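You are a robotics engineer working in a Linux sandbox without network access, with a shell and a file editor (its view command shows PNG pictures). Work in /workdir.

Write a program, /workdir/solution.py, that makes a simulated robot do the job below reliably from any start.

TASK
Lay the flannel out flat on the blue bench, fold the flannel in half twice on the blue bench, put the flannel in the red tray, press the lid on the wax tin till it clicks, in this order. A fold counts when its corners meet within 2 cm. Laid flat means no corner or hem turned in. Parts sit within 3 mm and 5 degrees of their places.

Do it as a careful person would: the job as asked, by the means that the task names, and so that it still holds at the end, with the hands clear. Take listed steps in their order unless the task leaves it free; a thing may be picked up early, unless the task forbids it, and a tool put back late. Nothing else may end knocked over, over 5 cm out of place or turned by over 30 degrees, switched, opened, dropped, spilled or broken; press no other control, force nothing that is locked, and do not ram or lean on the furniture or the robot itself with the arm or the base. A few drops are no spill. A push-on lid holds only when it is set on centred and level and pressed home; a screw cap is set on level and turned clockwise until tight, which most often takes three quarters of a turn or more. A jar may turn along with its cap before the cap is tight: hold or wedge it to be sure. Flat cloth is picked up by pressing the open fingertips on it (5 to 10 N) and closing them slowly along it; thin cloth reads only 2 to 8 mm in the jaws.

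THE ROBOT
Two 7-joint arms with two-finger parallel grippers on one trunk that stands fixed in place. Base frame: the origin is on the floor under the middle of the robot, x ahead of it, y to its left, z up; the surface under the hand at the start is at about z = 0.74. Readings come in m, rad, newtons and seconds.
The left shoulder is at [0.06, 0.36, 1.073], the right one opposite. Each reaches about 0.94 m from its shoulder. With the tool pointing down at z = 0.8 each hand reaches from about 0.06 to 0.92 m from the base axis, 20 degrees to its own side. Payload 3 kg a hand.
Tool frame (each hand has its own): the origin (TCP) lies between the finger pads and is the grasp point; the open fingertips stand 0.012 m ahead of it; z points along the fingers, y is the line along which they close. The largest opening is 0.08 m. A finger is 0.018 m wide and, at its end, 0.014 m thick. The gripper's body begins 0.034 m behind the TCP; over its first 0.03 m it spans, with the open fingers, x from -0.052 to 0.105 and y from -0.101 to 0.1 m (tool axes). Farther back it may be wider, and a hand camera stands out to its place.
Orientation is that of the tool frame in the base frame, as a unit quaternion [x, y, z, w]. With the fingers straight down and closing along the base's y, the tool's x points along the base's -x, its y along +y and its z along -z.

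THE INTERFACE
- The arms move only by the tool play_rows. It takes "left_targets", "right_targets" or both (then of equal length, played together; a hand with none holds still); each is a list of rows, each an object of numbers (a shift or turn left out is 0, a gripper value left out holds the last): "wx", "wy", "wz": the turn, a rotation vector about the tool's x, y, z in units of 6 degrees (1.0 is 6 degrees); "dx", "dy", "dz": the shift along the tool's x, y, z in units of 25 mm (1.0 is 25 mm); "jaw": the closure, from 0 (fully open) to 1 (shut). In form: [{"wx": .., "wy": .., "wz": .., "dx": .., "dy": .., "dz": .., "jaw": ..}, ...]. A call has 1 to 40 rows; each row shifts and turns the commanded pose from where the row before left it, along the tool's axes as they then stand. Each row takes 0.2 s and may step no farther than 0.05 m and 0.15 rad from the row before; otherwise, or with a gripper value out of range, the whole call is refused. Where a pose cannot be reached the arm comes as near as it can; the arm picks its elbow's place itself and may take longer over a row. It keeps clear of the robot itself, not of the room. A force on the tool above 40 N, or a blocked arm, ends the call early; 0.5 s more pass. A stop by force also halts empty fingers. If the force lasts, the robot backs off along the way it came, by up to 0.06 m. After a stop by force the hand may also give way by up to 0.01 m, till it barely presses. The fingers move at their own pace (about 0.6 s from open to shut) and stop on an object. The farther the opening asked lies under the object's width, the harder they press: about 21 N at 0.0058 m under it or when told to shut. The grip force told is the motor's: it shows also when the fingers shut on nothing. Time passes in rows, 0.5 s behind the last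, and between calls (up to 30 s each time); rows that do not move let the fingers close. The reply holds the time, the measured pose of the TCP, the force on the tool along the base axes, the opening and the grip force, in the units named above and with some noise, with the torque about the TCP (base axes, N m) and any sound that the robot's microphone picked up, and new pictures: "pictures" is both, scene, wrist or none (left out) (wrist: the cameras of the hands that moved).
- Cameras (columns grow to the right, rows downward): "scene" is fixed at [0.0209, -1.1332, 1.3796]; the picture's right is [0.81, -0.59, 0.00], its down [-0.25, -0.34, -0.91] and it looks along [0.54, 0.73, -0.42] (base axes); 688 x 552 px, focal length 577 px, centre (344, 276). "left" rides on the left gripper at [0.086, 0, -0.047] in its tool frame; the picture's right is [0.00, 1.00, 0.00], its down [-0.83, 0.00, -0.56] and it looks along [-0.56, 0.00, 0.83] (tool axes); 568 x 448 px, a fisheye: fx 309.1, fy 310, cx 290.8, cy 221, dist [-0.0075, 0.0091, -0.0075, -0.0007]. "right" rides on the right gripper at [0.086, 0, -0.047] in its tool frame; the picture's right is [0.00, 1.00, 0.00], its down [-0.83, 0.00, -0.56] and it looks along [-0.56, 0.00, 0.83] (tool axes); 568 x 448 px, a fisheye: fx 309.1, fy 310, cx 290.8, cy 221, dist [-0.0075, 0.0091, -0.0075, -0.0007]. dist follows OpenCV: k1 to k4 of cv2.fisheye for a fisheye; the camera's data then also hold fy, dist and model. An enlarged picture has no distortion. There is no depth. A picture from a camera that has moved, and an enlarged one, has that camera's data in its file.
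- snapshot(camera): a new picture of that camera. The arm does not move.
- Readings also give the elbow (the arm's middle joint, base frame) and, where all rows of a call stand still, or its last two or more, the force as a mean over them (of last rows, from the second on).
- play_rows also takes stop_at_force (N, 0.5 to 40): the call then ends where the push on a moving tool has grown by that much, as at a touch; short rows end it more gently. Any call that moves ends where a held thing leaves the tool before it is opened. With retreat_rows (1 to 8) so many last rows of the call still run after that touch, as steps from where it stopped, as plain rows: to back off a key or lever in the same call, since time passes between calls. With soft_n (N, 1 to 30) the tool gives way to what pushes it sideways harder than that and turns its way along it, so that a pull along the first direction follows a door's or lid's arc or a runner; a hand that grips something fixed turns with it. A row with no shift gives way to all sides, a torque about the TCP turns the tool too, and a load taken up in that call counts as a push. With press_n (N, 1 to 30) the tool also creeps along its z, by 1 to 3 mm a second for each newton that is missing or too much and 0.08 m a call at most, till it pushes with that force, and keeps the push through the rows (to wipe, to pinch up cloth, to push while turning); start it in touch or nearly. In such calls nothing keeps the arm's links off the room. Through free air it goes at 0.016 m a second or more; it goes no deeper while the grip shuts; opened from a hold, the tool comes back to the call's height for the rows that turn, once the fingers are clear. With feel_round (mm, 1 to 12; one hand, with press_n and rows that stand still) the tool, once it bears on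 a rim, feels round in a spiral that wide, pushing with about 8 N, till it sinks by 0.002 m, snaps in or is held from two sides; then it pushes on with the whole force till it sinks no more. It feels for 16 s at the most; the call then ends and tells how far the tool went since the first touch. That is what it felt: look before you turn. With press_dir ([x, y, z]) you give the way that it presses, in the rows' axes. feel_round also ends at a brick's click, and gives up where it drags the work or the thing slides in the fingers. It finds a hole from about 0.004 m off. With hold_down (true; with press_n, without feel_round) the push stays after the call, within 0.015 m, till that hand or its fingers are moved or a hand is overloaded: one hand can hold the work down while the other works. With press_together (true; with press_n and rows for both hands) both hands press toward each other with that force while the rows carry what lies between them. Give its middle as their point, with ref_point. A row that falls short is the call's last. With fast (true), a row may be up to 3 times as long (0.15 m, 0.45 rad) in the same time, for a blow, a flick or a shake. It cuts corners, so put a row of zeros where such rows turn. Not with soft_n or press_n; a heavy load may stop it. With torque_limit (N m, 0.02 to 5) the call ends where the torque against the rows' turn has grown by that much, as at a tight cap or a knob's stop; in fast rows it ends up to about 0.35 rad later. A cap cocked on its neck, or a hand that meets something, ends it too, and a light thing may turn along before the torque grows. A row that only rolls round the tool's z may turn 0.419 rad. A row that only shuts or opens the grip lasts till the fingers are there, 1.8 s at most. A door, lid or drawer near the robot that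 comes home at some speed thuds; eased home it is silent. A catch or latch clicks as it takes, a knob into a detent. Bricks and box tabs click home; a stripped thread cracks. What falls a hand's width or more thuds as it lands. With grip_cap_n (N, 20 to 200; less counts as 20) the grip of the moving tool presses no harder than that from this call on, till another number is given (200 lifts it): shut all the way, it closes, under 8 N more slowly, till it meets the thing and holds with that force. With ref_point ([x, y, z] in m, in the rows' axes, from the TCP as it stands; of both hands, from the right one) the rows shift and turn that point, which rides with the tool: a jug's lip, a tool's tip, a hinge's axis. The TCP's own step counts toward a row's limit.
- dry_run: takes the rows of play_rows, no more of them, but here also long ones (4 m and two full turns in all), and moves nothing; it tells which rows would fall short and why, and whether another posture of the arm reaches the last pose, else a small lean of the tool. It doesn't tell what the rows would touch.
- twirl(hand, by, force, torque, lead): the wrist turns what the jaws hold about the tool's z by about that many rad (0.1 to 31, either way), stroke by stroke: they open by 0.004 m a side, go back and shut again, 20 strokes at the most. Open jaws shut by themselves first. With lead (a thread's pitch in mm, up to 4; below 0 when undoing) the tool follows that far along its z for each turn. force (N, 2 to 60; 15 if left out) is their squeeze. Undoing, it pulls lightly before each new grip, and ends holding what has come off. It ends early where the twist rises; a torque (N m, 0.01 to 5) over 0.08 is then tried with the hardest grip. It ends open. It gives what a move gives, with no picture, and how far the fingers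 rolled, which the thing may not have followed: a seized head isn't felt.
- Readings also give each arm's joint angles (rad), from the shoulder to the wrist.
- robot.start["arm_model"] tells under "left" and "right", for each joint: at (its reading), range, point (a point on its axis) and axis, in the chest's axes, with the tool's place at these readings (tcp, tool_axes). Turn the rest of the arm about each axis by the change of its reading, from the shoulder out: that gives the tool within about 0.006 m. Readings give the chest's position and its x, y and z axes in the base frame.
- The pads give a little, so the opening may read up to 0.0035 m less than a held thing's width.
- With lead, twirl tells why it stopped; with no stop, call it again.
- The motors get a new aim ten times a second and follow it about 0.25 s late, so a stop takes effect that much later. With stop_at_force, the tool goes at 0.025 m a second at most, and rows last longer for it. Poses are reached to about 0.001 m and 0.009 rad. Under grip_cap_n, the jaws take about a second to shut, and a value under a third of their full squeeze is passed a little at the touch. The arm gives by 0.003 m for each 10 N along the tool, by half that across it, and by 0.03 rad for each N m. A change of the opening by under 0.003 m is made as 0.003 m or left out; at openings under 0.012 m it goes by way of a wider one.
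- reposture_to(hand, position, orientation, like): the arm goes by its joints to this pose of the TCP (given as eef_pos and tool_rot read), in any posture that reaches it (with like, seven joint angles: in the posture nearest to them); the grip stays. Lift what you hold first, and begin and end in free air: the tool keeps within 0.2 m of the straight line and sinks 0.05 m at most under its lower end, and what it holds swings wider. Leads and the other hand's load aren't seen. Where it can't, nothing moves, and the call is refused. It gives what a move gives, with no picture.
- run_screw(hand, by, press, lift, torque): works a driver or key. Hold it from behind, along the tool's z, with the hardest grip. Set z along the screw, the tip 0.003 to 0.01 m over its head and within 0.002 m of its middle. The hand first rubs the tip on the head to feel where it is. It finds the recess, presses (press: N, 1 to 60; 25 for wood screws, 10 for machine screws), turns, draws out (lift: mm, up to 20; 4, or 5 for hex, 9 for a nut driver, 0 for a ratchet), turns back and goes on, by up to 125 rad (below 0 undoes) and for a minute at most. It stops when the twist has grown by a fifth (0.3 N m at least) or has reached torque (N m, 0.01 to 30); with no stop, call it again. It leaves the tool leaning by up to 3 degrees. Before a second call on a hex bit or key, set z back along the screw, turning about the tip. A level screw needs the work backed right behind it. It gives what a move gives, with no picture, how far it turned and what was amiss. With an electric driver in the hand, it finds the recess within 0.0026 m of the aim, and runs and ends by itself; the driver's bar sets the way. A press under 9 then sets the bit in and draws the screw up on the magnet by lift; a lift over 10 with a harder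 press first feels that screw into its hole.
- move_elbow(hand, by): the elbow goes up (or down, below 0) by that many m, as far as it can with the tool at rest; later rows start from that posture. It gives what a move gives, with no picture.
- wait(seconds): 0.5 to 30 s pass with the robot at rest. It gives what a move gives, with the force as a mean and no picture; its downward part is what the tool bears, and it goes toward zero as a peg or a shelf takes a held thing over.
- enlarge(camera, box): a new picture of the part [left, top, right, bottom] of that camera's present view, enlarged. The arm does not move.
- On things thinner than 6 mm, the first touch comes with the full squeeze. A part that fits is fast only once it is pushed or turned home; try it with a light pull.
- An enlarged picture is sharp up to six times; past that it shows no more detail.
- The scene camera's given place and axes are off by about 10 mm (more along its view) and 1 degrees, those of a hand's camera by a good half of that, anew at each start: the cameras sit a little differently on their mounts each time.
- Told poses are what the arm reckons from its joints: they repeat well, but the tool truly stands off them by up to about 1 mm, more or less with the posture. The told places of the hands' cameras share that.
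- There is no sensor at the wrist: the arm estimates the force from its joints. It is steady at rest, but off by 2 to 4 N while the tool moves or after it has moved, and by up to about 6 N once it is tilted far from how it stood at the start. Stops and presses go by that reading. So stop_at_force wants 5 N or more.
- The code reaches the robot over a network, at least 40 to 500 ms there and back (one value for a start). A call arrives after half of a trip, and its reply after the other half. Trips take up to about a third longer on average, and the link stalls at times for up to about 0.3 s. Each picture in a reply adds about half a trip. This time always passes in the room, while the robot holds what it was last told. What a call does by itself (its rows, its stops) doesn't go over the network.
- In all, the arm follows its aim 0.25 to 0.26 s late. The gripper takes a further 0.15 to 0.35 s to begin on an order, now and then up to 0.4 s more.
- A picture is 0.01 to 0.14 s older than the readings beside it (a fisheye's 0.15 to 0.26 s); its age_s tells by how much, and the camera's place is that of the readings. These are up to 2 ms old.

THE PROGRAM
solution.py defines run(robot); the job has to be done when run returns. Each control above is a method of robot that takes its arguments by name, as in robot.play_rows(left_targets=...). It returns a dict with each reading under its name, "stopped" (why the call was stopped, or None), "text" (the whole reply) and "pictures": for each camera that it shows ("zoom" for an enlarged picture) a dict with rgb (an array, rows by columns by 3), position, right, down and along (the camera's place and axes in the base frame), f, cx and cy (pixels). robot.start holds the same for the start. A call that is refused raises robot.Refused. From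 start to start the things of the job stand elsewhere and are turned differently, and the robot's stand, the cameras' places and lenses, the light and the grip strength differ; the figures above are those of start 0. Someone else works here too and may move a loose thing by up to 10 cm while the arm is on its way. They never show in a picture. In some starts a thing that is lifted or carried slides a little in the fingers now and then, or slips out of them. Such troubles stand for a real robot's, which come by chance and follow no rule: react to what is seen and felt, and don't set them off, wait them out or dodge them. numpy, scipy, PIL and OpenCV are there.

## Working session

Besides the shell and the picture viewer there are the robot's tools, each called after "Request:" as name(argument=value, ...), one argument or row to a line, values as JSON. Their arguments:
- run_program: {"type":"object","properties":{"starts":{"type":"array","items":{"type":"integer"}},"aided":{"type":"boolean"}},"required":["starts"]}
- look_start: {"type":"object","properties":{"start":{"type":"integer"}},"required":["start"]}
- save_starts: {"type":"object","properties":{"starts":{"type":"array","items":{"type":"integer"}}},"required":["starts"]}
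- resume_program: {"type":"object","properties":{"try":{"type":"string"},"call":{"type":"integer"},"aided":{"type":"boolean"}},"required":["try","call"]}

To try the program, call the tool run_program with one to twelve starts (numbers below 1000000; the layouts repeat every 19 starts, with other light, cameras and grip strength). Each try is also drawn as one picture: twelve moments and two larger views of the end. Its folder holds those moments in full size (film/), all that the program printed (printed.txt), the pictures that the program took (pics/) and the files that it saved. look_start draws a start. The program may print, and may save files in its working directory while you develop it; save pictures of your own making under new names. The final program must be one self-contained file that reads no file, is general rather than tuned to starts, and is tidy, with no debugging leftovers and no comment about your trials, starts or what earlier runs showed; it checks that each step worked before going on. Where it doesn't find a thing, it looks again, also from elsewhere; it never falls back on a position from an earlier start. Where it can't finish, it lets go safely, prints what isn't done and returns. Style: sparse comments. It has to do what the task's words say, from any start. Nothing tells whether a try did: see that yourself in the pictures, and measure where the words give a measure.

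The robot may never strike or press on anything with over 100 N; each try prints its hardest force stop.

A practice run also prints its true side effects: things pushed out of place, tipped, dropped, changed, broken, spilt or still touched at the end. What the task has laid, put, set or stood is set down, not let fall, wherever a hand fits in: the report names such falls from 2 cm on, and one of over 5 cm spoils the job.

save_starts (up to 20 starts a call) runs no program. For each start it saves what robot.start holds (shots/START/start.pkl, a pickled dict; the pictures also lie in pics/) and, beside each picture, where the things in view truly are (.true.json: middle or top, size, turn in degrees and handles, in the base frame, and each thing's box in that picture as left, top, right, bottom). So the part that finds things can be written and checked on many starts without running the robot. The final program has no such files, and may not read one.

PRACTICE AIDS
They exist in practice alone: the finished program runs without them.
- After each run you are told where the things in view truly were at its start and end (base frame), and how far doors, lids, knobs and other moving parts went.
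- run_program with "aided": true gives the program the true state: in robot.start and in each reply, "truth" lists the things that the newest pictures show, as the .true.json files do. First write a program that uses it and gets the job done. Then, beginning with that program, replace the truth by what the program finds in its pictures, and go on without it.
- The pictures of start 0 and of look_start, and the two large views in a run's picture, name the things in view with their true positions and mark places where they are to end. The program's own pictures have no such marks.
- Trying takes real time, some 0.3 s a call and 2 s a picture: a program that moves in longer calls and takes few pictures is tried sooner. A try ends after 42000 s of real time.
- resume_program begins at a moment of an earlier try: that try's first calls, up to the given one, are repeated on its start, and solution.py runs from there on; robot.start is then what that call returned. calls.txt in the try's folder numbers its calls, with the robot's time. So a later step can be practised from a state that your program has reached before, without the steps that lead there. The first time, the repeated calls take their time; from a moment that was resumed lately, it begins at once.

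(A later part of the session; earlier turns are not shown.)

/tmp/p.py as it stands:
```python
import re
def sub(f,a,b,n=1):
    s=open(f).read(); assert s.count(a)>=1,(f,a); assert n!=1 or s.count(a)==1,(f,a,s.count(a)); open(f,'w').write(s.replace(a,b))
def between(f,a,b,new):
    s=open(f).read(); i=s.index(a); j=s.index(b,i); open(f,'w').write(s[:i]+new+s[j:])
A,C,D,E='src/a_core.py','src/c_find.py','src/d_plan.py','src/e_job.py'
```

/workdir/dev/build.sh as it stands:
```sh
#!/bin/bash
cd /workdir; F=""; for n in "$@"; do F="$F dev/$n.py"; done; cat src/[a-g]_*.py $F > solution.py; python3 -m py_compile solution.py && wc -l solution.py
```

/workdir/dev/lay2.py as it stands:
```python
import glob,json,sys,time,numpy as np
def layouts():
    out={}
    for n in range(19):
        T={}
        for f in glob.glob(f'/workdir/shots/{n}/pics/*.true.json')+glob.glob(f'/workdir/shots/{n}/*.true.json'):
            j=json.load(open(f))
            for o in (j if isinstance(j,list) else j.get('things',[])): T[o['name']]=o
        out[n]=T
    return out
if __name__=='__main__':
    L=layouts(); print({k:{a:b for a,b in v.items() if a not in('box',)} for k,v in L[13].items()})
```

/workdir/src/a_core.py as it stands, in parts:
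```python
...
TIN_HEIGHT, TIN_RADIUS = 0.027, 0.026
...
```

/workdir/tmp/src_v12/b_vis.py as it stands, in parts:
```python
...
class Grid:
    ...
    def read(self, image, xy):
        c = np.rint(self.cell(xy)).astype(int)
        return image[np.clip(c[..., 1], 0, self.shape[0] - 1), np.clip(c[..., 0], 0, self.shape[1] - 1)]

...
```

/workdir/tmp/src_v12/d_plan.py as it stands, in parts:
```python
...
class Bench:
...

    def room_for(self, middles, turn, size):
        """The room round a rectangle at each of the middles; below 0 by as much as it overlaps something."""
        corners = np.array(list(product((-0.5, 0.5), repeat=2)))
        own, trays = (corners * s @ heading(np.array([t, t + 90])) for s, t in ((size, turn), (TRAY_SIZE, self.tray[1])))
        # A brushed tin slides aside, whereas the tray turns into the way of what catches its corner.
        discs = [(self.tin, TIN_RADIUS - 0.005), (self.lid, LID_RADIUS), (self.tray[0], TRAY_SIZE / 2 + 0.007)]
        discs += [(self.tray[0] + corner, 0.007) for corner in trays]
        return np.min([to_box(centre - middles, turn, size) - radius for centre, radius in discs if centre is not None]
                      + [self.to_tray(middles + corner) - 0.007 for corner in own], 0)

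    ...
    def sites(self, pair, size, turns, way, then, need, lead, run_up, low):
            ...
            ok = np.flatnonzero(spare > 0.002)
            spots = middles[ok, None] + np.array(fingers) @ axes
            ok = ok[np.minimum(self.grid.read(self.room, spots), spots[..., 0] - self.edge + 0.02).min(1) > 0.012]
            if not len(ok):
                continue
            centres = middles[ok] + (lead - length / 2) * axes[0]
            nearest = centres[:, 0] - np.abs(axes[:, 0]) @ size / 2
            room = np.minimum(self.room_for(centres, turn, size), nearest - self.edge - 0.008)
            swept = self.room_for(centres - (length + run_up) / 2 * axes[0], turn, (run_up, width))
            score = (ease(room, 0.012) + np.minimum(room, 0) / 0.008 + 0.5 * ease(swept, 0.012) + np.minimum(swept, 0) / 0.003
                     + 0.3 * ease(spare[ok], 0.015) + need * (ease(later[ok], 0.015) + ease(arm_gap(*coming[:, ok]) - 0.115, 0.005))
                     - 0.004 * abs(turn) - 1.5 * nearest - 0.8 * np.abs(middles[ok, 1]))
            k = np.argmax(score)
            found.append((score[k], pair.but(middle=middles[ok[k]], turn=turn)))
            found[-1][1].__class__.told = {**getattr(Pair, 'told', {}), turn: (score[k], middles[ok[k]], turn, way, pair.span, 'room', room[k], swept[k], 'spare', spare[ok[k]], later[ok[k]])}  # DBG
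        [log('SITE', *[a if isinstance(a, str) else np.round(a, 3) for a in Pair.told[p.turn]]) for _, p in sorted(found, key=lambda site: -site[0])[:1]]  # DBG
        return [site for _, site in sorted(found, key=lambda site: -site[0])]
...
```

```bash
cd /workdir; python3 dev/si.py > tmp/si_before.txt; python3 - <<'EOF'
exec(open('/tmp/p.py').read())
sub(D,"    def room_for(self, middles, turn, size):","    def room_for(self, middles, turn, size, passing=False):")
sub(D,"discs = [(self.tin, TIN_RADIUS - 0.005), (self.lid","discs = [(self.tin, TIN_RADIUS + (-0.005 if passing else 0.007)), (self.lid")
sub(D,"turn, (run_up, width))","turn, (run_up, width), True)")
EOF
python3 dev/si.py > tmp/si_after.txt; cat dev/si.py | head -30; paste -d'\n' <(grep new tmp/si_before.txt) <(grep new tmp/si_after.txt) | sed 's/ [0-9.]*s$//' | uniq -u | cut -c1-200
```

```text
import sys,time,os,numpy as np,importlib.util
sys.path.insert(0,'/workdir/dev'); os.chdir('/workdir/tmp')
from lay2 import layouts
def load(d):
    src=''.join(open(f'{d}/{f}').read() for f in sorted(os.listdir(d)) if f.endswith('.py'))
    g={}; exec(src,g); g['log']=lambda *a:None; return g
def bench(g,T):
    b=g['Bench'](T['blue bench']['top'][0]-0.3375+0.001); b.tray=(np.array(T['red tray']['centre'][:2]),0); b.tin=np.array(T['wax tin']['centre'][:2]); b.lid=np.array(T['wax tin lid']['centre'][:2]); b.map_room(); return b
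if __name__=='__main__':
  N,O=load('/workdir/src'),load('/workdir/tmp/src_v11')
  for n,T in layouts().items():
    if len(sys.argv)>1 and str(n) not in sys.argv[1:]: continue
    for g,new in ((O,0),(N,1)):
        b=bench(g,T); P=g['Pair']; out=[]; t=time.time()
        def show(s):
            if not s: return 'NONE'
            k=P.told[s[0].turn]; return '(%.3f %.3f %3d) r%3.0f s%3.0f l%3.0f'%(*s[0].middle,s[0].turn,k[6]*1e3,k[7]*1e3,k[10]*1e3)
        tr=[(0.33-0.033-0.012,s*.13) for s in (1,-1)]
        for way in (1,-1):
            out.append(show(b.sites(P([0,0],0,0.245,[-90,90]),(.33,.33),[0,4,-4,8,-8,13,-13,19,-19],way,tr,*([0.3]*new),0.033,0.15,(-0.05,0))))
        out.append(show(b.sites(P([0,0],0,0.309,[-90,90]),(.165,.33),[0,4,-4],1,[(-0.05,0),(.165,0)] if new else [(0,0),(.141,0)],*([0.7]*new),0.02,0.4,(-0.15,0.03))))
        out.append(show(b.sites(P([0,0],0,0.148,[-90,90]),(.165,.165),[0,4,-4],1,[(0,.074),(0,-.074)],*([0.7]*new),0.02,0.4,(-0.15,0.03))))
        print('%2d'%n,'new' if new else 'old',' | '.join(out),'%.1fs'%(time.time()-t))
 2 new (0.643 -0.090   0) r 26 s 38 l 24 | (0.380 -0.090   0) r 26 s 56 l 95 | (0.504 -0.090   4) r 25 s 29 l 31 | (0.512 -0.030   0) r 47 s 49 l 52
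 2 new (0.639 -0.090   0) r 23 s 41 l 23 | (0.376 -0.090   0) r 23 s 53 l 98 | (0.487 -0.090   0) r 23 s 41 l 24 | (0.512 -0.030   0) r 47 s 49 l 52
 4 new (0.589 -0.086   0) r 22 s 38 l 10 | (0.341 -0.086   0) r 22 s 65 l 85 | (0.485 -0.086   4) r 20 s 32 l 26 | (0.461 -0.030   0) r 47 s 49 l 39
 4 new (0.585 -0.082   0) r 17 s 39 l 10 | (0.337 -0.082   0) r 17 s 60 l 89 | (0.497 -0.082   0) r 17 s 18 l 28 | (0.461 -0.030   0) r 47 s 49 l 39
11 new (0.721 -0.094   8) r 34 s 76 l 48 | (0.437 -0.098   0) r 34 s 39 l 41 | (0.573 -0.114   4) r 48 s 61 l 52 | (0.561 -0.030   0) r 47 s 49 l 65
11 new (0.706 -0.090   4) r 27 s 54 l 42 | (0.429 -0.090   0) r 26 s 44 l 52 | (0.573 -0.114   4) r 48 s 61 l 52 | (0.561 -0.030   0) r 47 s 49 l 65
13 new (0.732 -0.182   0) r 15 s 42 l 42 | (0.519 -0.262  19) r 14 s 22 l -4 | (0.587 -0.178   0) r 13 s 34 l  5 | (0.611 -0.130   0) r 47 s 49 l 67
13 new (0.732 -0.182   0) r 15 s 42 l 42 | (0.507 -0.238  13) r 19 s 34 l-13 | (0.587 -0.178   0) r 13 s 34 l  5 | (0.611 -0.130   0) r 47 s 49 l 67
14 new (0.728 -0.126   0) r 11 s 44 l 44 | (0.463 -0.126   0) r 11 s 35 l  6 | (0.595 -0.130   4) r 12 s 43 l 33 | (0.611 -0.082   0) r 47 s 51 l 72
14 new (0.724 -0.122   0) r  7 s 46 l 43 | (0.459 -0.122   0) r  7 s 30 l 12 | (0.595 -0.122   4) r  7 s 39 l 38 | (0.611 -0.082   0) r 47 s 51 l 72
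17 new (0.617 -0.054   4) r 40 s 63 l 22 | (0.345 -0.058   0) r 43 s 79 l 81 | (0.497 -0.058   4) r 43 s 54 l 32 | (0.469 -0.002   0) r 55 s 70 l 46
17 new (0.605 -0.054   0) r 39 s 43 l 19 | (0.341 -0.054   0) r 39 s 74 l 85 | (0.489 -0.054   4) r 37 s 50 l 30 | (0.469 -0.002   0) r 55 s 70 l 46
18 new (0.569 -0.018   0) r  2 s 49 l 18 | (0.409 -0.098  19) r 15 s 57 l -2 | (0.437 -0.018   0) r  2 s 30 l 19 | (0.469 -0.002   0) r 55 s 70 l 46
18 new (0.753 -0.046  -4) r 11 s  0 l 61 | (0.421 -0.094  19) r 15 s 69 l-14 | (0.549 -0.018   0) r  4 s  2 l 51 | (0.469 -0.002   0) r 55 s 70 l 46
```

```bash
cd /workdir; dev/build.sh; (timeout 120 python3 dev/fakebot.py 18 2>&1 | tail -3 | cut -c1-200) & timeout 120 python3 dev/fakebot.py 14 2 2>&1 | tail -4 | cut -c1-200; wait; grep -E "^(SITE|HOLD)" tmp/fake/log18.txt | cut -c1-120 | tail -8; grep -A12 "HOLD stow" tmp/fake/log18.txt | grep "^#" | cut -c1-200 | sed -n 4,10p
```

```text
1857 solution.py
The flannel lies folded in the tray and the lid has clicked home.
18 t 255 cpu 20 reach=0.013 gap=0.024 arm=0.09 yaw=-106.572 room=1 reach@=88 -1 -1 -1 0 1 2 3 E {}
The flannel lies folded in the tray and the lid has clicked home.
14 t 312 cpu 23 reach=0.002 gap=0.014 arm=0.092 yaw=-114.262 room=1 reach@=52 -1 -1 -1 -1 -1 0 1 2 3 E {}
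The flannel lies folded in the tray and the lid has clicked home.
2 t 246 cpu 19 reach=0.013 gap=0.024 arm=0.093 yaw=-90.173 room=1 reach@=86 -1 -1 -1 0 1 2 3 E {}
SITE -1.551 [ 0.416 -0.09 ] 19 -1 0.243 room 0.011 0.064 spare 0.053 -0.01
HOLD whole  (array([ 0.7262, -0.1129]), array([-0.9415, -0.3371])) (array([0.6459, 0.1187]), array([-0.9466, -0.3223])) 
SITE -1.642 [ 0.756 -0.046] -4 1 0.252 room 0.011 0.0 spare 0.035 0.062
SITE -2.97 [ 0.436 -0.014] 0 1 0.305 room -0.006 0.03 spare 0.053 0.02
HOLD fold 0 [ 0.6024 -0.0353] -4.016908976022705 to [ 0.436 -0.014] 0
SITE -0.533 [ 0.468 -0.002] 0 1 0.146 room 0.055 0.07 spare 0.077 0.046
HOLD fold 1 [ 0.369  -0.0138] -89.79807515127838 to [ 0.468 -0.002] 0
HOLD stow [0.4734 0.0033] -2.9423148362184293e-08 0 6
#97 play_rows t=183.0 real=0.0 stop=None l:[  0.4734   0.0683   0.754  -90.      -0.    ] F[0, 0, 7] w0.046 g30 r:[ 0.4734 -0.0617  0.754  90.      0.    ] F[0, 0, 7] w0.046 g30
#98 play_rows t=184.8 real=0.0 stop=None l:[  0.4669   0.0681   0.7525 -90.522   -4.9725] F[0, 0, 0] w0.030999999999999996 g30 r:[ 0.4669 -0.0615  0.7525 90.522  -4.9725] F[0, 0, 0] w0.030999999999999
#99 play_rows t=186.6 real=0.0 stop=None l:[  0.4581   0.0684   0.755  -89.374    5.967 ] F[0, 0, 0] w0.018 g30 r:[ 0.4581 -0.0618  0.755  89.374   5.967 ] F[0, 0, 0] w0.018 g30
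#100 play_rows t=187.6 real=0.1 stop=None l:[  0.4581   0.0684   0.755  -89.374    5.967 ] F[0, 0, 0] w0.018 g30 r:[ 0.4581 -0.0618  0.755  89.374   5.967 ] F[0, 0, 0] w0.018 g30 [0 0 0 0 0 0 0] [0 0 
#101 play_rows t=188.6 real=0.0 stop=None l:[  0.4581   0.0684   0.763  -89.374   -0.    ] F[0, 0, 0] w0.018 g30 r:[ 0.4581 -0.0618  0.763  89.374   0.    ] F[0, 0, 0] w0.018 g30
#102 play_rows t=189.6 real=0.0 stop=None l:[  0.4581   0.0684   0.763  -89.374   -0.    ] F[0, 0, 0] w0.010499999999999999 g30 r:[ 0.4581 -0.0618  0.763  89.374   0.    ] F[0, 0, 0] w0.01049999999999
#103 play_rows t=190.6 real=0.0 stop=None l:[  0.4581   0.0684   0.763  -89.374   -0.    ] F[0, 0, 0] w0.003 g30 r:[ 0.4581 -0.0618  0.763  89.374   0.    ] F[0, 0, 0] w0.003 g30
```

```bash
cd /workdir; ls; ls dev src; cat dev/build.sh; wc -l src/*; cat dev/z4.py
```

```text
__pycache__
dev
mont.py
pics
runs
shots
solution.py
src
start0
tmp
dev:
ag.py
ar.py
ar2.py
at.py
build.sh
cal.py
cal.sh
cc.py
cl.py
co.py
col.py
cor.py
cu.py
dm.py
ds.py
e1.py
e2.py
e3.py
e4.py
e5.py
ed.py
ex.py
f0.py
f1.py
f2.py
f3.py
fa.py
fake.py
fakebot.py
fb.py
fk.sh
fk2.py
fl.py
fp.py
fs.py
hold.py
hq.py
hs.py
k1.py
k2.py
l1.py
lay.py
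lay2.py
ld.py
lg.sh
li.py
lib0.py
log.txt
lt.py
lv.py
m1.py
m2.py
me.py
mk.py
mk2.py
ms.py
p1.py
p2.py
pm.py
pp.py
pq.py
pv.py
q1.py
qa.py
qb.py
qr.py
qs.py
qv.py
r1.py
r2.py
r3.py
rm.py
rs.py
s1.py
sh.py
show.py
si.py
sp.py
st.py
st2.py
st3.py
states.pkl
sw.py
t1.py
t2.py
t3.py
t4.py
t5.py
t6.py
t7.py
t8.py
t9.py
tl.py
tr.py
tv.py
u0.py
u1.py
ue.py
v1.py
v2.py
v3.py
vis.py
vw.py
w1.py
which.py
x1.py
x2.py
x3.py
x4.py
x5.py
x6.py
x7.py
xl.py
y1.py
y2.py
z2.py
z3.py
z4.py
zc.py

src:
a_core.py
b_vis.py
c_find.py
d_plan.py
e_job.py
f_lid.py
g_run.py
#!/bin/bash
cd /workdir; F=""; for n in "$@"; do F="$F dev/$n.py"; done; cat src/[a-g]_*.py $F > solution.py; python3 -m py_compile solution.py && wc -l solution.py
  341 src/a_core.py
  171 src/b_vis.py
  270 src/c_find.py
  251 src/d_plan.py
  655 src/e_job.py
  151 src/f_lid.py
   18 src/g_run.py
 1857 total


_t0 = time.time()
_fold, _layers, _do = Flannel.fold, Flannel.pinch_layers, Flannel.do
def _f(self, cloth, corners):
    global FOLD_PINCH, ARCHES
    if not hasattr(self, 'ab'):
        self.ab = [int(self.arms.robot.start['left_eef_pos'][0] * 1e4) % 2, int(self.arms.robot.start['left_eef_pos'][1] * 1e4) % 2]
    self.ab[self.stage] += 1
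    FOLD_PINCH = (0.045, 0.042)[self.ab[0] % 2]
    ARCHES = ((0.055, 0.007), (0.07, 0.007))[self.ab[1] % 2], (0.08, 0.004)
    _fold(self, cloth, corners)
Flannel.fold = _f

_stock = Flannel.take_stock
def _s(self, cloth):
    corners = _stock(self, cloth)
    if self.stage == STOWED:
        log('STAGE', 3, 'call', self.arms.count, 'area %.2f' % (cloth.area / CLOTH ** 2)); self.draw(cloth)
        self.stage = LOOSE
    late = time.time() - _t0
    if late > (6600 if self.stage == LOOSE else 7300 if self.stage == FLAT else 7900):
        log('STAGE', self.stage, 'call', self.arms.count, 'area %.2f' % (cloth.area / CLOTH ** 2)); self.draw(cloth)
        raise GiveUp('out of practice time')
    return corners
Flannel.take_stock = _s
```

```bash
cd /workdir; cp -r src tmp/src_v13; cat src/e_job.py
```

```text
# ---------------------------------------------------------------- looking round

class Cell:
    """The robot at its bench: moves the empty hands about and keeps track of what stands where."""

    def __init__(self, robot):
        self.arms = Arms(robot)
        self.mounts = dict.fromkeys(HANDS)
        self.bench = None
        self.spot = np.array([0.55, -0.11])

    def views(self, reply):
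        return [View(reply['pictures'][h], h, self.mounts[h]) for h in HANDS if h in reply['pictures']]

    def route(self, pair, z):
        """The empty hands' way to a pair, by way of a wider span where they would meet."""
        now, height = self.arms.pair(), self.arms.height()
        path, safe = [], max(height, HOVER)
        if min(self.arms.place(h)[2] for h in HANDS) < HOVER - 0.01:
            path.append(now.at(safe))
        direct = now.sweep(pair, safe, z)
        if min(body_gap(*poses.values()) for poses in direct) > min(0.02, pair.gap() - 0.001):
            return path + direct
        first, second = (p.but(span=max(p.span, 0.27)) for p in (now, pair))
        return path + now.sweep(first, safe, safe) + first.sweep(second, safe, z) + second.sweep(pair, z, z)

    def look(self, pair, z=LOOK, opening=PINCH):
        for tries_left in (2, 1, 0):
            reply = self.arms.move(*self.route(pair, z), rest=1, opening=opening, pictures='wrist')
            if not (reply['stopped'] and tries_left):
                break
            self.arms.part()
        return self.views(reply if reply['pictures'] else self.arms.stay(HANDS, 1, pictures='wrist'))

    def begin(self):
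        first = self.views(self.arms.state)
        wide = self.look(Pair([0.40, -0.1], 0, 0.56, [0, 0]), 1.12)
        turned = self.look(Pair(self.spot, 0, 0.3, [-90, 90]))
        self.mounts = calibrate(first + wide + turned)
        self.bench = Bench(near_edge(wide, turned))
        self.bench.update(wide + turned)
        self.find_things()
        log('BENCH', self.bench.edge, self.bench.tray, self.bench.tin, self.bench.lid)  # DBG
        pickle.dump((self.mounts, BENCH, self.bench.edge, self.bench.tray, self.bench.tin, self.bench.lid), open('cal.pkl', 'wb'))  # DBG

    def find_things(self):
        bench = self.bench
        for x, y in ((0.40, -0.1), (0.55, -0.15), (0.45, 0.0), (0.5, -0.25)):
            if all(thing is not None for thing in (bench.tray, bench.tin, bench.lid)):
                return
            bench.update(self.look(Pair([x, y], 0, 0.6, [0, 0]), 1.14))
        if bench.tray is None:
            raise GiveUp('the tray is not to be seen')

    def survey(self, thickness=0.002):
        """The flannel as it lies, seen whole from above."""
        for shift in ((0, 0), (0, 0), (0, 0.15), (0, -0.3), (-0.12, 0.15), (0.2, 0)):
            self.spot = np.clip(self.spot + shift, [0.4, -0.3], [0.62, 0.25])
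            views = self.look(Pair(self.spot, 0, 0.3, [-90, 90]))
            self.bench.update(views)
            if self.bench.tray is None:
                self.find_things()
            cloth = Cloth(views, BENCH + thickness, self.bench.tin)
            if cloth.area > 0.003:
                self.spot = cloth.middle
                if cloth.whole:
                    self.arms.elbows_out()
                    return cloth
        raise GiveUp('the flannel is not to be seen whole')


# ---------------------------------------------------------------- the flannel

LOOSE, FLAT, HALF, QUARTER, STOWED = range(-1, 4)
RIM, HEM, WHOLE_HEM = range(3)
STEPS = ('laying the flannel flat', 'the first fold', 'the second fold', 'putting it in the tray', 'pressing the lid on')
ROUNDS = 60
# Where the hands pull the hanging flannel taut.
LEVEL, SPREAD_HEIGHT = dict(middle=[0.55, -0.1], turn=0), TOUCH + 0.37
# The jaws' openings for taking up a middle line and a crease.
FOLD_PINCH, SWEEP = 0.045, 0.046
# How high one hand lifts the crease and how high the other shuts on the hems' arch, try by try.
ARCHES = (0.055, 0.007), (0.08, 0.004)
# How far the fingers keep from a crease and from a stack of hems.
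CREASE, STACK = 0.0055, 0.02


class Flannel:
    def __init__(self, cell):
        self.cell, self.arms, self.bench = cell, cell.arms, cell.bench
        self.stage = LOOSE
        self.last_hold = self.last_line = self.crease = self.hem_hand = None
        self.may_repeat = self.stuck = self.wiped = self.pinched = self.lifted = False
        self.doubled = self.crumpled = self.curled = self.tucked = 0
        self.missed = []
        self.one_layer = self.alarm = None

    # Handling

    def press(self, hands, force):
        """Presses the fingertips down till they sink no farther."""
        arms = self.arms
        for _ in range(6):
            before = {h: arms.place(h)[2] for h in hands}
            arms.stay(hands, 3, press_n=force)
            if all(z - arms.place(h)[2] < 0.0006 and arms.force(h)[2] > 0.4 * force for h, z in before.items()):
                break

    def touch_down(self, poses, force):
        self.arms.move(poses, step=0.005, stop_at_force=9)
        self.press(poses, force)

    def reach_down(self, pair, hands, force):
        """From above a pair's place, sets the fingertips on the cloth."""
        reply = self.arms.move(*({h: pair.at(TOUCH + z)[h] for h in hands} for z in (0.04, 0.02, 0.012)))
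        if not reply['stopped']:
            self.touch_down({h: pair.at(TOUCH)[h] for h in hands}, force)
        if reply['stopped'] or max(self.arms.place(h)[2] for h in hands) > TOUCH + 0.018:
            self.missed += [pair.at(0)[h][:2] for h in hands]
            raise Mishap('something is in the way of the fingers')

    def hover(self, pair, cloth, opening):
        views = self.cell.look(pair, HOVER, opening)
        # A tall heap can look moved from close by, so the same lie is not doubted twice.
        doubted = self.alarm is not None and norm(cloth.middle - self.alarm) < 0.003
        if not (doubted or cloth.still_there(views, 0.018 if self.stage == LOOSE else 0.007)):
            self.alarm = cloth.middle
            raise Mishap('the flannel has moved')

    def narrowed(self, pair):
        """The pair drawn in by as much as its pinches will take up."""
        return pair.but(span=pair.span - min(pair.slack(), max(pair.gap() - 0.014, 0)))

    def approach(self, pair):
        return self.cell.route(pair, HOVER) + [pair.at(TOUCH), self.narrowed(pair).at(TOUCH)]

    def shut_along(self, hands, force):
        """Closes the pressed fingertips slowly along the cloth; returns the hands that stay empty."""
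        arms = self.arms
        for _ in range(3):
            if min(arms.force(h)[2] for h in hands) < force / 2:
                self.press(hands, force)
            steps = int(max(map(arms.width, hands)) / 0.007)
            rows = {h: [dict(jaw=closure(o * (o > 0.016))) for o in np.linspace(arms.width(h), 0, steps + 2)[1:]] for h in hands}
            if not arms.play(rows, grip_cap_n=20)['stopped']:
                break
        return [h for h in hands if h not in self.holding()]

    def pinch(self, pair, cloth, hands=HANDS, force=7, opening=PINCH):
        """Presses the open fingertips on the cloth and takes it up; returns the pair at which they hold it."""
        arms, spots = self.arms, pair.at(0)
        self.hover(pair, cloth, opening)
        self.reach_down(pair, hands, force)
        if len(hands) == 2:
            pair = self.narrowed(pair)
            arms.slide(pair.at(0), force)
        empty = self.shut_along(hands, force)
        # A miss may have shifted the cloth, so a middle line is not pinched again blindly.
        for _ in range(2):
            if empty and self.stage == LOOSE:
                log('AGAIN', empty)  # DBG
                arms.move({h: pair.at(TOUCH + 0.015)[h] for h in empty})
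                arms.jaws(empty, opening)
                self.touch_down({h: pair.at(TOUCH)[h] for h in empty}, force + 2)
                empty = self.shut_along(empty, force + 2)
        self.pinched = len(empty) < len(hands)
        arms.move({h: pair.at(TOUCH + 0.025)[h] for h in hands})
        empty = [h for h in hands if h not in self.holding()]
        if empty:
            self.missed += [spots[h][:2] for h in empty]
            raise Mishap('a pinch has missed')
        return pair

    def grip_crease(self, hands):
        """Shuts the jaws; fails where a stiff bit of crease props them open, for then the inner layer would drop out."""
        self.arms.jaws(hands, 0, grip_cap_n=20)
        if max(map(self.arms.width, hands)) > 0.009:
            raise Mishap('the crease is wedged in the jaws')

    def pinch_layers(self, pair, cloth):
        """One hand lifts the crease, which raises an arch in both open hems; the other takes that arch."""
        arms = self.arms
        first, second = sorted(HANDS, key=lambda h: -pair.at(0)[h][:2] @ self.crease)

        def heights(lift, level):
            # The hems draw back as the crease rises.
            following = pair.but(span=pair.span - 0.6 * max(lift - 0.055, 0))
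            return {first: pair.at(TOUCH + lift)[first], second: following.at(TOUCH + level)[second]}

        self.hem_hand = second
        self.pinch(pair, cloth, [first], 8)
        log('FIRST', arms.width(first), self.one_layer)  # DBG
        # A shallow arch slips away under the fingertips, so each further try is made lower.
        for lift, level in ARCHES:
            arms.move(heights(0.04, 0.015))
            arms.move(heights(lift, level), step=0.02)
            arms.stay([second], 1, pictures='wrist')  # DBG
            arms.play({second: [dict(jaw=closure(o)) for o in (0.038, 0.031, 0.024, 0.017, 0.0105, 0.0105, 0.0105)]}, grip_cap_n=200)
            # Pressing down with the jaws not quite shut seats the outer layer on the inner one.
            arms.move(heights(0.012, min(level, 0.01)), step=0.02)
            arms.move(heights(0.003, 0.003), step=0.005, stop_at_force=9)
            self.press([second], 6)
            self.grip_crease([second])
            log('ARCH', lift, level, arms.width(second))  # DBG
            if self.holding() != [first]:
                break
            arms.move(heights(0.04, 0.025))
            arms.jaws([second], PINCH)
        self.carry(pair.at(TOUCH + 0.06))
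        log('LAYERS', first, arms.width(first), arms.width(second), self.one_layer)  # DBG
        self.check_layers([second])

    def check_layers(self, hands):
        if min(map(self.arms.width, hands)) < 1.25 * self.one_layer:
            raise Mishap('the lower layer has stayed behind')

    def holding(self):
        return [h for h in HANDS if 0.0012 < self.arms.width(h) < 0.015]

    def carry(self, *path, **options):
        """Moves the held cloth along a path; tries again where the arms block each other or just miss a point."""
        arms, hand = self.arms, next(iter(path[0]))
        self.lifted |= max(p[2] for p in path[-1].values()) > TOUCH + 0.07
        for _ in range(3):
            spots = np.array([arms.place(hand)] + [goal[hand][:3] for goal in path])
            reply = arms.move(*path, **options)
            if not set(path[0]) <= set(self.holding()):
                raise Mishap('a hand has lost the flannel')
            if not reply['stopped'] or 'stop_at_force' in options:
                return reply
            if max(norm(arms.force(h)) for h in HANDS) > 12:
                break
            log('GO ON', reply['stopped'])  # DBG
            k = to_segment(arms.place(hand), spots[:-1], spots[1:]).argmin()
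            if 'other arm' in reply['text']:
                arms.splay += 3 * (arms.splay > 0)
            elif k + 1 < len(path) and norm(arms.place(hand) - spots[k + 1]) < 0.02:
                k += 1
            path = path[k:]
        raise Mishap(reply['stopped'])

    def tighten(self, pair, z):
        """Widens the span till the cloth is taut; returns the pair at which it just is."""
        self.carry(pair.but(span=0.45).at(z), step=0.005, stop_at_force=6)
        left, right = (self.arms.force(h)[:2] @ heading(pair.turn + 90) for h in HANDS)
        pull = max(right - left, 0) / 2
        log('TAUT', self.arms.pair().span, pull, 'was', pair.span)  # DBG
        return pair.but(span=max(self.arms.pair().span - 0.003 - min(pull / 700, 0.02), pair.span - 0.004))

    def track(self, end, way, profile):
        """(pair, z) on the way to a pair's place; the profile lists (distance to go, height)."""
        return [(end.but(middle=end.middle - way * heading(end.turn) * d), TOUCH + z) for d, z in profile]

    def to_edge(self, end):
        """How far back from a pair's place both hands are off the bench."""
        return (end.middle[0] - self.bench.edge + abs(heading(end.turn)[1]) * end.span / 2) / heading(end.turn)[0]

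    def path(self, pair, z, track):
        return pair.sweep(track[0][0], z, track[0][1]) + [p.at(z) for p, z in track[1:]]

    def lay(self, track, step):
        """Drags the hanging cloth down along a track."""
        self.carry(*self.path(self.arms.pair(), self.arms.height(), track[:1]), rest=3)
        self.carry(*(p.at(z) for p, z in track[1:]), step=step)

    def leave_crease(self, ahead, tip_over):
        """Opens the leading fingers alone; tipping the crease over with the others evens the layers out."""
        arms = self.arms
        arms.jaws_beside(HANDS, 0.03, -ahead)
        start = {h: arms.pose(h) for h in HANDS}
        if tip_over:
            arms.move(*({h: p + np.r_[d * ahead, z, 0, 0] for h, p in start.items()} for d, z in ((0.012, 0), (0.022, -0.008))),
                      step=0.006, stop_at_force=12)
        arms.move({h: arms.pose(h) + [0, 0, 0.06, 0, 0] for h in HANDS})

    def smooth_out(self, pair):
        """Lets go with the fingertips pressed down and slides them on, which draws the pinched ridges flat."""
        self.arms.jaws(HANDS, 0.013)
        self.touch_down(self.arms.pair().at(TOUCH), 7)
        self.arms.jaws(HANDS, PINCH + 0.01)
        self.arms.slide(pair.at(0), 7)

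    def lay_aside(self):
        """Lets the flannel hang from one hand and draws it out to a strip on a free part of the bench."""
        arms = self.arms
        hand = max(self.holding(), key=lambda h: arms.place(h)[0])
        free = HANDS[hand == 'left']
        start, end = self.bench.free_line(hand)
        log('STRIP', hand, start, end)  # DBG
        self.cell.spot, self.last_hold, self.last_line = (start + end) / 2, None, None
        yaw, aside = easy_yaw(hand, self.cell.spot), np.array([0.36, 0.52 * SIDE[free]])
        arms.jaws([free], PINCH)
        for _ in range(4):
            if not arms.move({free: arms.above(free, HOVER + 0.05)}, {free: pose(aside, LOOK, easy_yaw(free, aside))})['stopped']:
                arms.move({hand: arms.above(hand, HANG - 0.1)}, {hand: pose(start, HANG, yaw)}, rest=2)
                if norm(arms.place(hand)[:2] - start) < 0.06:
                    arms.move({hand: pose(end + 0.02 * unit(start - end), TOUCH + 0.04, yaw)},
                              {hand: pose(end, TOUCH + 0.015, yaw)}, step=0.035)
< truncated lines 301-384 >
..., first, last
        return None

    def wipe(self, cloth, wiper, first, last):
        """Holds the flannel down with one hand and slides the other's shut fingertips over a corner."""
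        arms = self.arms
        self.draw(cloth, first)  # DBG
        log('HOLD wipe', wiper, last.at(0))  # DBG
        self.wiped = True
        self.hover(first, cloth, 0.0)
        self.reach_down(first, HANDS, 7)
        arms.stay([HANDS[wiper == 'left']], 4, press_n=16, hold_down=True)
        arms.slide({wiper: last.at(0)[wiper]}, 7)
        arms.move({h: arms.above(h, TOUCH + 0.03) for h in HANDS})

    def spreading_track(self, end, way, over_edge):
        """Draws the hanging cloth over the bench's edge, or else lets it touch down with the longest run-up."""
        across = abs(np.sin(np.radians(end.yaws))).min()
        last = 0.02 + (GATHER + 0.01) * across
        landing = [(last + 0.02 - 0.028 * across, 0.035), (last, 0.008)]
        to_edge = self.to_edge(end)
        if over_edge:
            gap = to_edge + 0.05
            return self.track(end, way, [(gap, 0.37), (gap, 0.25), (gap, 0.14), (gap - 0.05, 0.12), (gap - 0.15, 0.075)] + landing)
        for run_up in np.arange(0.48 if way < 0 else min(0.44, to_edge + 0.01), 0.2, -0.01):
            track = self.track(end, way, [(run_up, 0.325), (0.3 * run_up + 0.7 * last, 0.125)] + landing)
            if self.bench.in_reach(track[0][0].at(track[0][1])):
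                break
        return track

    def spread(self, cloth, turn_over=False):
        """Lifts the flannel with both hands, pulls it taut and lays it out behind them."""
        pair, kind, again = (None, None, False) if self.stuck else self.choose_hold(cloth)
        if pair is None:
            return self.shake_out(cloth)
        self.draw(cloth, pair)  # DBG
        # Only with the same face up does the held hem come to lie flat.
        same_face = -int(np.sign((cloth.middle - pair.middle) @ heading(pair.turn)))
        way = -same_face if turn_over else 1 if kind == RIM else same_face
        turn_over and log('HOLD over')  # DBG
        over_edge = way > 0 and (kind != RIM or cloth.area > 0.62 * CLOTH ** 2)
        pair = self.pinch(pair, cloth)
        self.carry(*self.lifting(pair))
        level = self.tighten(pair.but(**LEVEL), SPREAD_HEIGHT)
        lead = BESIDE + GATHER * abs(np.sin(np.radians(pair.yaws))).min()
        trailing = [(CLOTH - lead - BESIDE, s * 0.13) for s in (1, -1)]
        for end in (site for span in np.arange(level.span, 0.12, -0.04) for site in self.bench.sites(
                level.but(span=span), (CLOTH, CLOTH), [0, 4, -4, 8, -8, 13, -13, 19, -19], way, trailing, 0.3, lead, 0.15, (-0.05, 0))):
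            track = self.spreading_track(end, way, over_edge)
            if self.arms.can(*self.path(level, SPREAD_HEIGHT, track)):
                break
        else:
            raise Mishap('no room to spread the flannel')
        log('LAY way', way, 'edge' * bool(over_edge), end.middle, end.turn, 'from', track[0][0].middle)  # DBG
        self.lay(track, 0.03)
        if kind == RIM or turn_over:
            self.arms.jaws(HANDS, PINCH)
        else:
            self.smooth_out(end.but(span=end.span + end.slack() + 0.006))
        self.cell.spot = end.middle - way * heading(end.turn) * 0.15
        self.last_hold, self.last_line = kind, [self.arms.place(h)[:2] for h in HANDS]
        self.may_repeat = kind == WHOLE_HEM and not (again or turn_over)
        self.missed, self.wiped = [], False

    def straighten(self, cloth):
        """Wipes out a corner that stands up, brings one that stays tucked under to the top, or else spreads the flannel anew."""
        corners = turned_corner(cloth)
        if corners is None:
            return self.spread(cloth)
        if cloth.curl(corners[0])[1] < STANDING:
            self.tucked += 1
            return self.spread(cloth, turn_over=self.tucked % 2 == 0)
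        stroke = None if self.wiped else self.plan_wipe(corners)
        return self.wipe(cloth, *stroke) if stroke else self.spread(cloth)

    # Folding

    def folding_track(self, end):
        """Drawn over the bench's edge, the layers stay taut and their corners come on last."""
        edge = self.to_edge(end)
        return self.track(end, 1, [(edge + 0.04, 0.2), (edge + 0.04, 0.125), (edge + 0.035, 0.06), (edge, 0.04),
                                   (edge - 0.05, 0.022), (edge - 0.1, 0.013), (0, 0.013)])

    def middle_holds(self, cloth, corners):
        """Pairs on a middle line of the piece, the best first."""
        middles = (corners + np.roll(corners, -1, 0)) / 2
        found = []
        for k in range(4) if self.stage == FLAT else (0, 2):
            ends = middles[k], middles[k - 2]
            inward = unit(ends[1] - ends[0])
            inside = [CREASE if self.stage == HALF and way @ self.crease < 0 else BESIDE for way in (inward, -inward)]
            pair = Pair.of(pose(ends[0] + inside[0] * inward, 0, 0), pose(ends[1] - inside[1] * inward, 0, 0)).but(yaws=[-90, 90])
            poses = pair.at(TOUCH)
            if (abs(pair.turn) < 105 and arm_gap(*(p[:2] for p in poses.values())) > 0.055
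                    and self.bench.in_reach(poses) and all(map(self.bench.fingers_fit, poses.values()))):
                # This corner will lie on top in the end, where nothing keeps a curl down.
                top = corners[norm(corners - ends[0] + CLOTH / 2 * heading(pair.turn)).argmin()]
                curl = sum(cloth.curl(top)) if self.stage == FLAT else 0
                found.append((max(curl, 0.008) + 3e-5 * abs(pair.turn + 10), pair))
        return [pair for _, pair in sorted(found, key=lambda hold: hold[0])]

    def plan_fold(self, cloth, corners):
        """The pair that takes the piece's middle line and the track along which it is laid down."""
        half = CLOTH / 2
        for pair in self.middle_holds(cloth, corners):
            if self.stage == FLAT:
                width, splays, then = CLOTH, (0,), [(-0.05, 0), (half, 0)]
            else:
                width, splays, then = half, (9, 12), [(0, s * pair.span / 2) for s in (1, -1)]
            sites = self.bench.sites(pair, (half, width), [0, 4, -4], 1, then, 0.7, 0.02, 0.4, (-0.15, 0.03))
            for self.arms.splay, end in product(splays, sites):
                track = self.folding_track(end)
                if self.arms.can(*self.approach(pair), pair.at(TOUCH + 0.2), *self.path(pair, TOUCH + 0.2, track)):
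                    return pair, track
        self.arms.splay = 0
        return None, None

    def fold(self, cloth, corners):
        """Lifts the piece by its middle line, so that both halves hang together, and lays it down."""
        pair, track = self.plan_fold(cloth, corners)
        if pair is None:
            self.stage = LOOSE
            return self.spread(cloth)
        self.draw(cloth, pair)  # DBG
        log('HOLD fold', self.stage, pair.middle, pair.turn, 'to', track[-1][0].middle, track[-1][0].turn)  # DBG
        if self.stage == FLAT:
            self.pinch(pair, cloth, HANDS, 8, FOLD_PINCH)
            self.one_layer = max(map(self.arms.width, HANDS))
        else:
            self.pinch_layers(pair, cloth)
        self.carry(pair.at(TOUCH + 0.2), step=0.035)
        self.lay(track, 0.02)
        end = track[-1][0]
        self.crease = heading(end.turn)
        self.leave_crease(self.crease, self.stage == FLAT)
        self.cell.spot = end.middle - self.crease * CLOTH / 4
        self.last_hold, self.last_line = None, [p[:2] for p in end.at(0).values()]

    # Stowing

    def tray_track(self, pair, shift):
        """Drawn over the tray's near rim, the layers stay taut; the fingers stop short of its far wall."""
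        middle, turn = self.bench.tray
        end = pair.but(middle=middle + (0.168 - TRAY_SIZE / 2) * heading(turn) + shift * heading(turn + 90), turn=turn)
        return self.track(end, 1, [(0.203, 0.19), (0.203, 0.15), (0.168, 0.14), (0.128, 0.105), (0.088, 0.06),
                                   (0.048, 0.04), (0.018, 0.022), (0, 0.017)])

    def plan_stow(self, corners):
        """The pair at both ends of the last crease, and the shift along the tray's rim that the arms can follow."""
        sides = np.roll(corners, -1, 0) - corners
        k = np.argmax(heading(bearing(sides) - 90) @ self.crease)
        turn = wrap(bearing(sides[k]) - 90)
        middle = corners[k] + sides[k] / 2 - CREASE * heading(turn) - SIDE[self.hem_hand] * (STACK - 0.009) / 2 * unit(sides[k])
        pair = Pair(middle, turn, norm(sides[k]) - STACK - 0.009, [-90, 90])
        for shift, self.arms.splay in product((0, -0.014) if all(map(self.bench.fingers_fit, pair.at(0).values())) else (), (6, 9, 12, 15)):
            track = self.tray_track(pair, shift)
            if self.arms.can(*self.approach(pair), pair.at(TOUCH + 0.19), *self.path(pair, TOUCH + 0.19, track)):
                return pair, shift
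        raise GiveUp('the tray is out of reach')

    def take_crease(self, pair, cloth):
        """One finger of each hand holds the packet down while the other sweeps its last crease up."""
        arms, back = self.arms, -heading(pair.turn)
        self.hover(pair, cloth, SWEEP)
        self.reach_down(pair, HANDS, 5)
        self.pinched = True
        arms.jaws_beside(HANDS, 0.031, back, 0.004, -5)
        arms.jaws_beside(HANDS, 0.018, back, 0.004, 11)
        arms.stay([self.hem_hand], 1, pictures='wrist')  # DBG
        arms.move({h: arms.pose(h) + [0, 0, 0.008, 0, 0] for h in HANDS})
        arms.jaws(HANDS, 0.0105)
        self.grip_crease(HANDS)
        pair = pair.but(middle=arms.pair().middle)
        lift = [(0.003, 0.03), (0.03, 0.09), (0.08, 0.14), (0.1, 0.19)]
        self.carry(*(pair.but(middle=pair.middle + d * back).at(TOUCH + z) for d, z in lift), step=0.03)
        log('CREASE', arms.width('left'), arms.width('right'), self.one_layer)  # DBG
        self.check_layers(HANDS)

    def stow(self, cloth, corners):
        arms, bench = self.arms, self.bench
        bench.tray = None
        self.cell.find_things()
        pair, shift = self.plan_stow(corners)
        self.draw(cloth, pair)  # DBG
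        log('HOLD stow', pair.middle, pair.turn, shift, arms.splay)  # DBG
        self.take_crease(pair, cloth)
        for _ in range(3):
            tray, track = bench.tray, self.tray_track(pair, shift)
            reply = self.carry(*self.path(arms.pair(), arms.height(), track[:1]), rest=3, pictures='wrist')
            bench.update_tray(self.cell.views(reply))
            if bench.tray is None or norm(bench.tray[0] - tray[0]) < 0.015:
                break
        if bench.tray is None:
            raise Mishap('the tray has moved')
        self.carry(*(p.at(z) for p, z in track[1:]), step=0.02)
        self.leave_crease(heading(tray[1]), True)
        self.cell.spot = tray[0]

    def stack(self, corners):
        """The packet's corner at which the flannel's own four corners lie."""
        return corners[np.argmax(corners @ [-1, SIDE[self.hem_hand]])]

    def assess(self, cloth):
        """How far the flannel has come, and its corners."""
        in_tray = self.bench.to_tray(cloth.line).max() < -0.003
        for stage in sorted({FLAT, max(self.stage, FLAT), self.stage + 1}, reverse=True):
            corners = folded(cloth, min(stage, QUARTER))
            if corners is None or in_tray != (stage == STOWED) or corners[:, 0].min() < self.bench.edge - 0.003:
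                continue
            # A corner that stands up may keep its curl however often it is wiped or laid anew.
            if stage == FLAT and not corners_out(cloth, corners, 0.0012 * (self.curled + 3 * self.wiped)):
                self.curled += 1
                break
            if stage >= QUARTER and norm(cloth.line - self.stack(corners)).min() > 0.0078:
                break
            return stage, corners
        return LOOSE, None

    def step(self, cloth, corners):
        if self.stage == QUARTER:
            self.stow(cloth, corners)
        elif self.stage > LOOSE:
            self.fold(cloth, corners)
        else:
            self.straighten(cloth)

    def take_stock(self, cloth):
        """Sets the stage, and notes when the layers cling together so that they have to be shaken apart."""
        self.stage, corners = self.assess(cloth)
        small = self.stage == LOOSE and cloth.area < 0.56 * CLOTH ** 2
        self.doubled = (self.doubled + (self.last_hold in (HEM, WHOLE_HEM))) * small
        self.crumpled = (self.crumpled + 1) * small
        if self.doubled > 2 or self.crumpled > 7:
            self.stuck, self.doubled, self.crumpled = True, 0, 0
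        self.last_hold, self.pinched, self.lifted = None, False, False
        return corners

    def undone(self):
        return STEPS[self.stage + 1:]

    def do(self):
        for _ in range(ROUNDS):
            self.arms.splay = 0
            cloth = self.cell.survey(0.002 * max(1, self.stage + 2))
            corners = self.take_stock(cloth)
            log('STAGE', self.stage, 'call', self.arms.count, 'area %.2f' % (cloth.area / CLOTH ** 2))  # DBG
            if self.stage == STOWED:
                self.draw(cloth)  # DBG
                return
            try:
                self.step(cloth, corners)
            except Mishap as mishap:
                log('MISHAP', mishap)  # DBG
                # The outline does not show whether the layers have shifted.
                if self.pinched:
                    self.stage = LOOSE
                self.let_go()
        cloth = self.cell.survey(); self.draw(cloth); folded(cloth, 0)  # DBG
        raise GiveUp('the flannel would not come right')

    def draw(self, cloth, pair=None):  # DBG
        self.drawn = getattr(self, 'drawn', 0) + 1  # DBG
        g = Grid([0.25, -0.48 + 0.17 * (self.stage == STOWED)], [0.9, 0.25 + 0.17 * (self.stage == STOWED)], 0.0013)  # DBG
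        v = cloth.views[0]  # DBG
        im = g.warp(v, cloth.z, v.rgb)[0][..., ::-1].copy()  # DBG
        at = lambda p: tuple(int(round(a)) for a in g.cell(p))  # DBG
        [cv2.circle(im, at(p), 0, (0, 0, 0)) for p in cloth.line[::4]]  # DBG
        [cv2.putText(im, '%d' % t.angle, at(t.point), 0, 0.45, (0, 255, 0) if t.square else (255, 255, 255)) for t in cloth.tips]  # DBG
        [cv2.line(im, *map(at, fingertips(p)), (0, 0, 255) if h == 'right' else (255, 0, 0), 2) for h, p in (pair.at(0).items() if pair else [])]  # DBG
        [cv2.drawMarker(im, at(np.array(p)), (255, 0, 255), cv2.MARKER_CROSS, 7) for p in self.arms.truth.get('flannel', {}).get('own_corners', [])]  # DBG
        cv2.imwrite('d%02d_%03d.png' % (self.drawn, self.arms.count), im)  # DBG
        log('STATE', self.drawn, 'call', self.arms.count, 'area %.2f' % (cloth.area / CLOTH ** 2), [(round(t.angle), round(t.blunt * 1e3, 1), round(t.wavy * 1e3, 2), t.square and (cloth.hem(t, -1), cloth.hem(t, 1))) for t in cloth.tips])  # DBG
```

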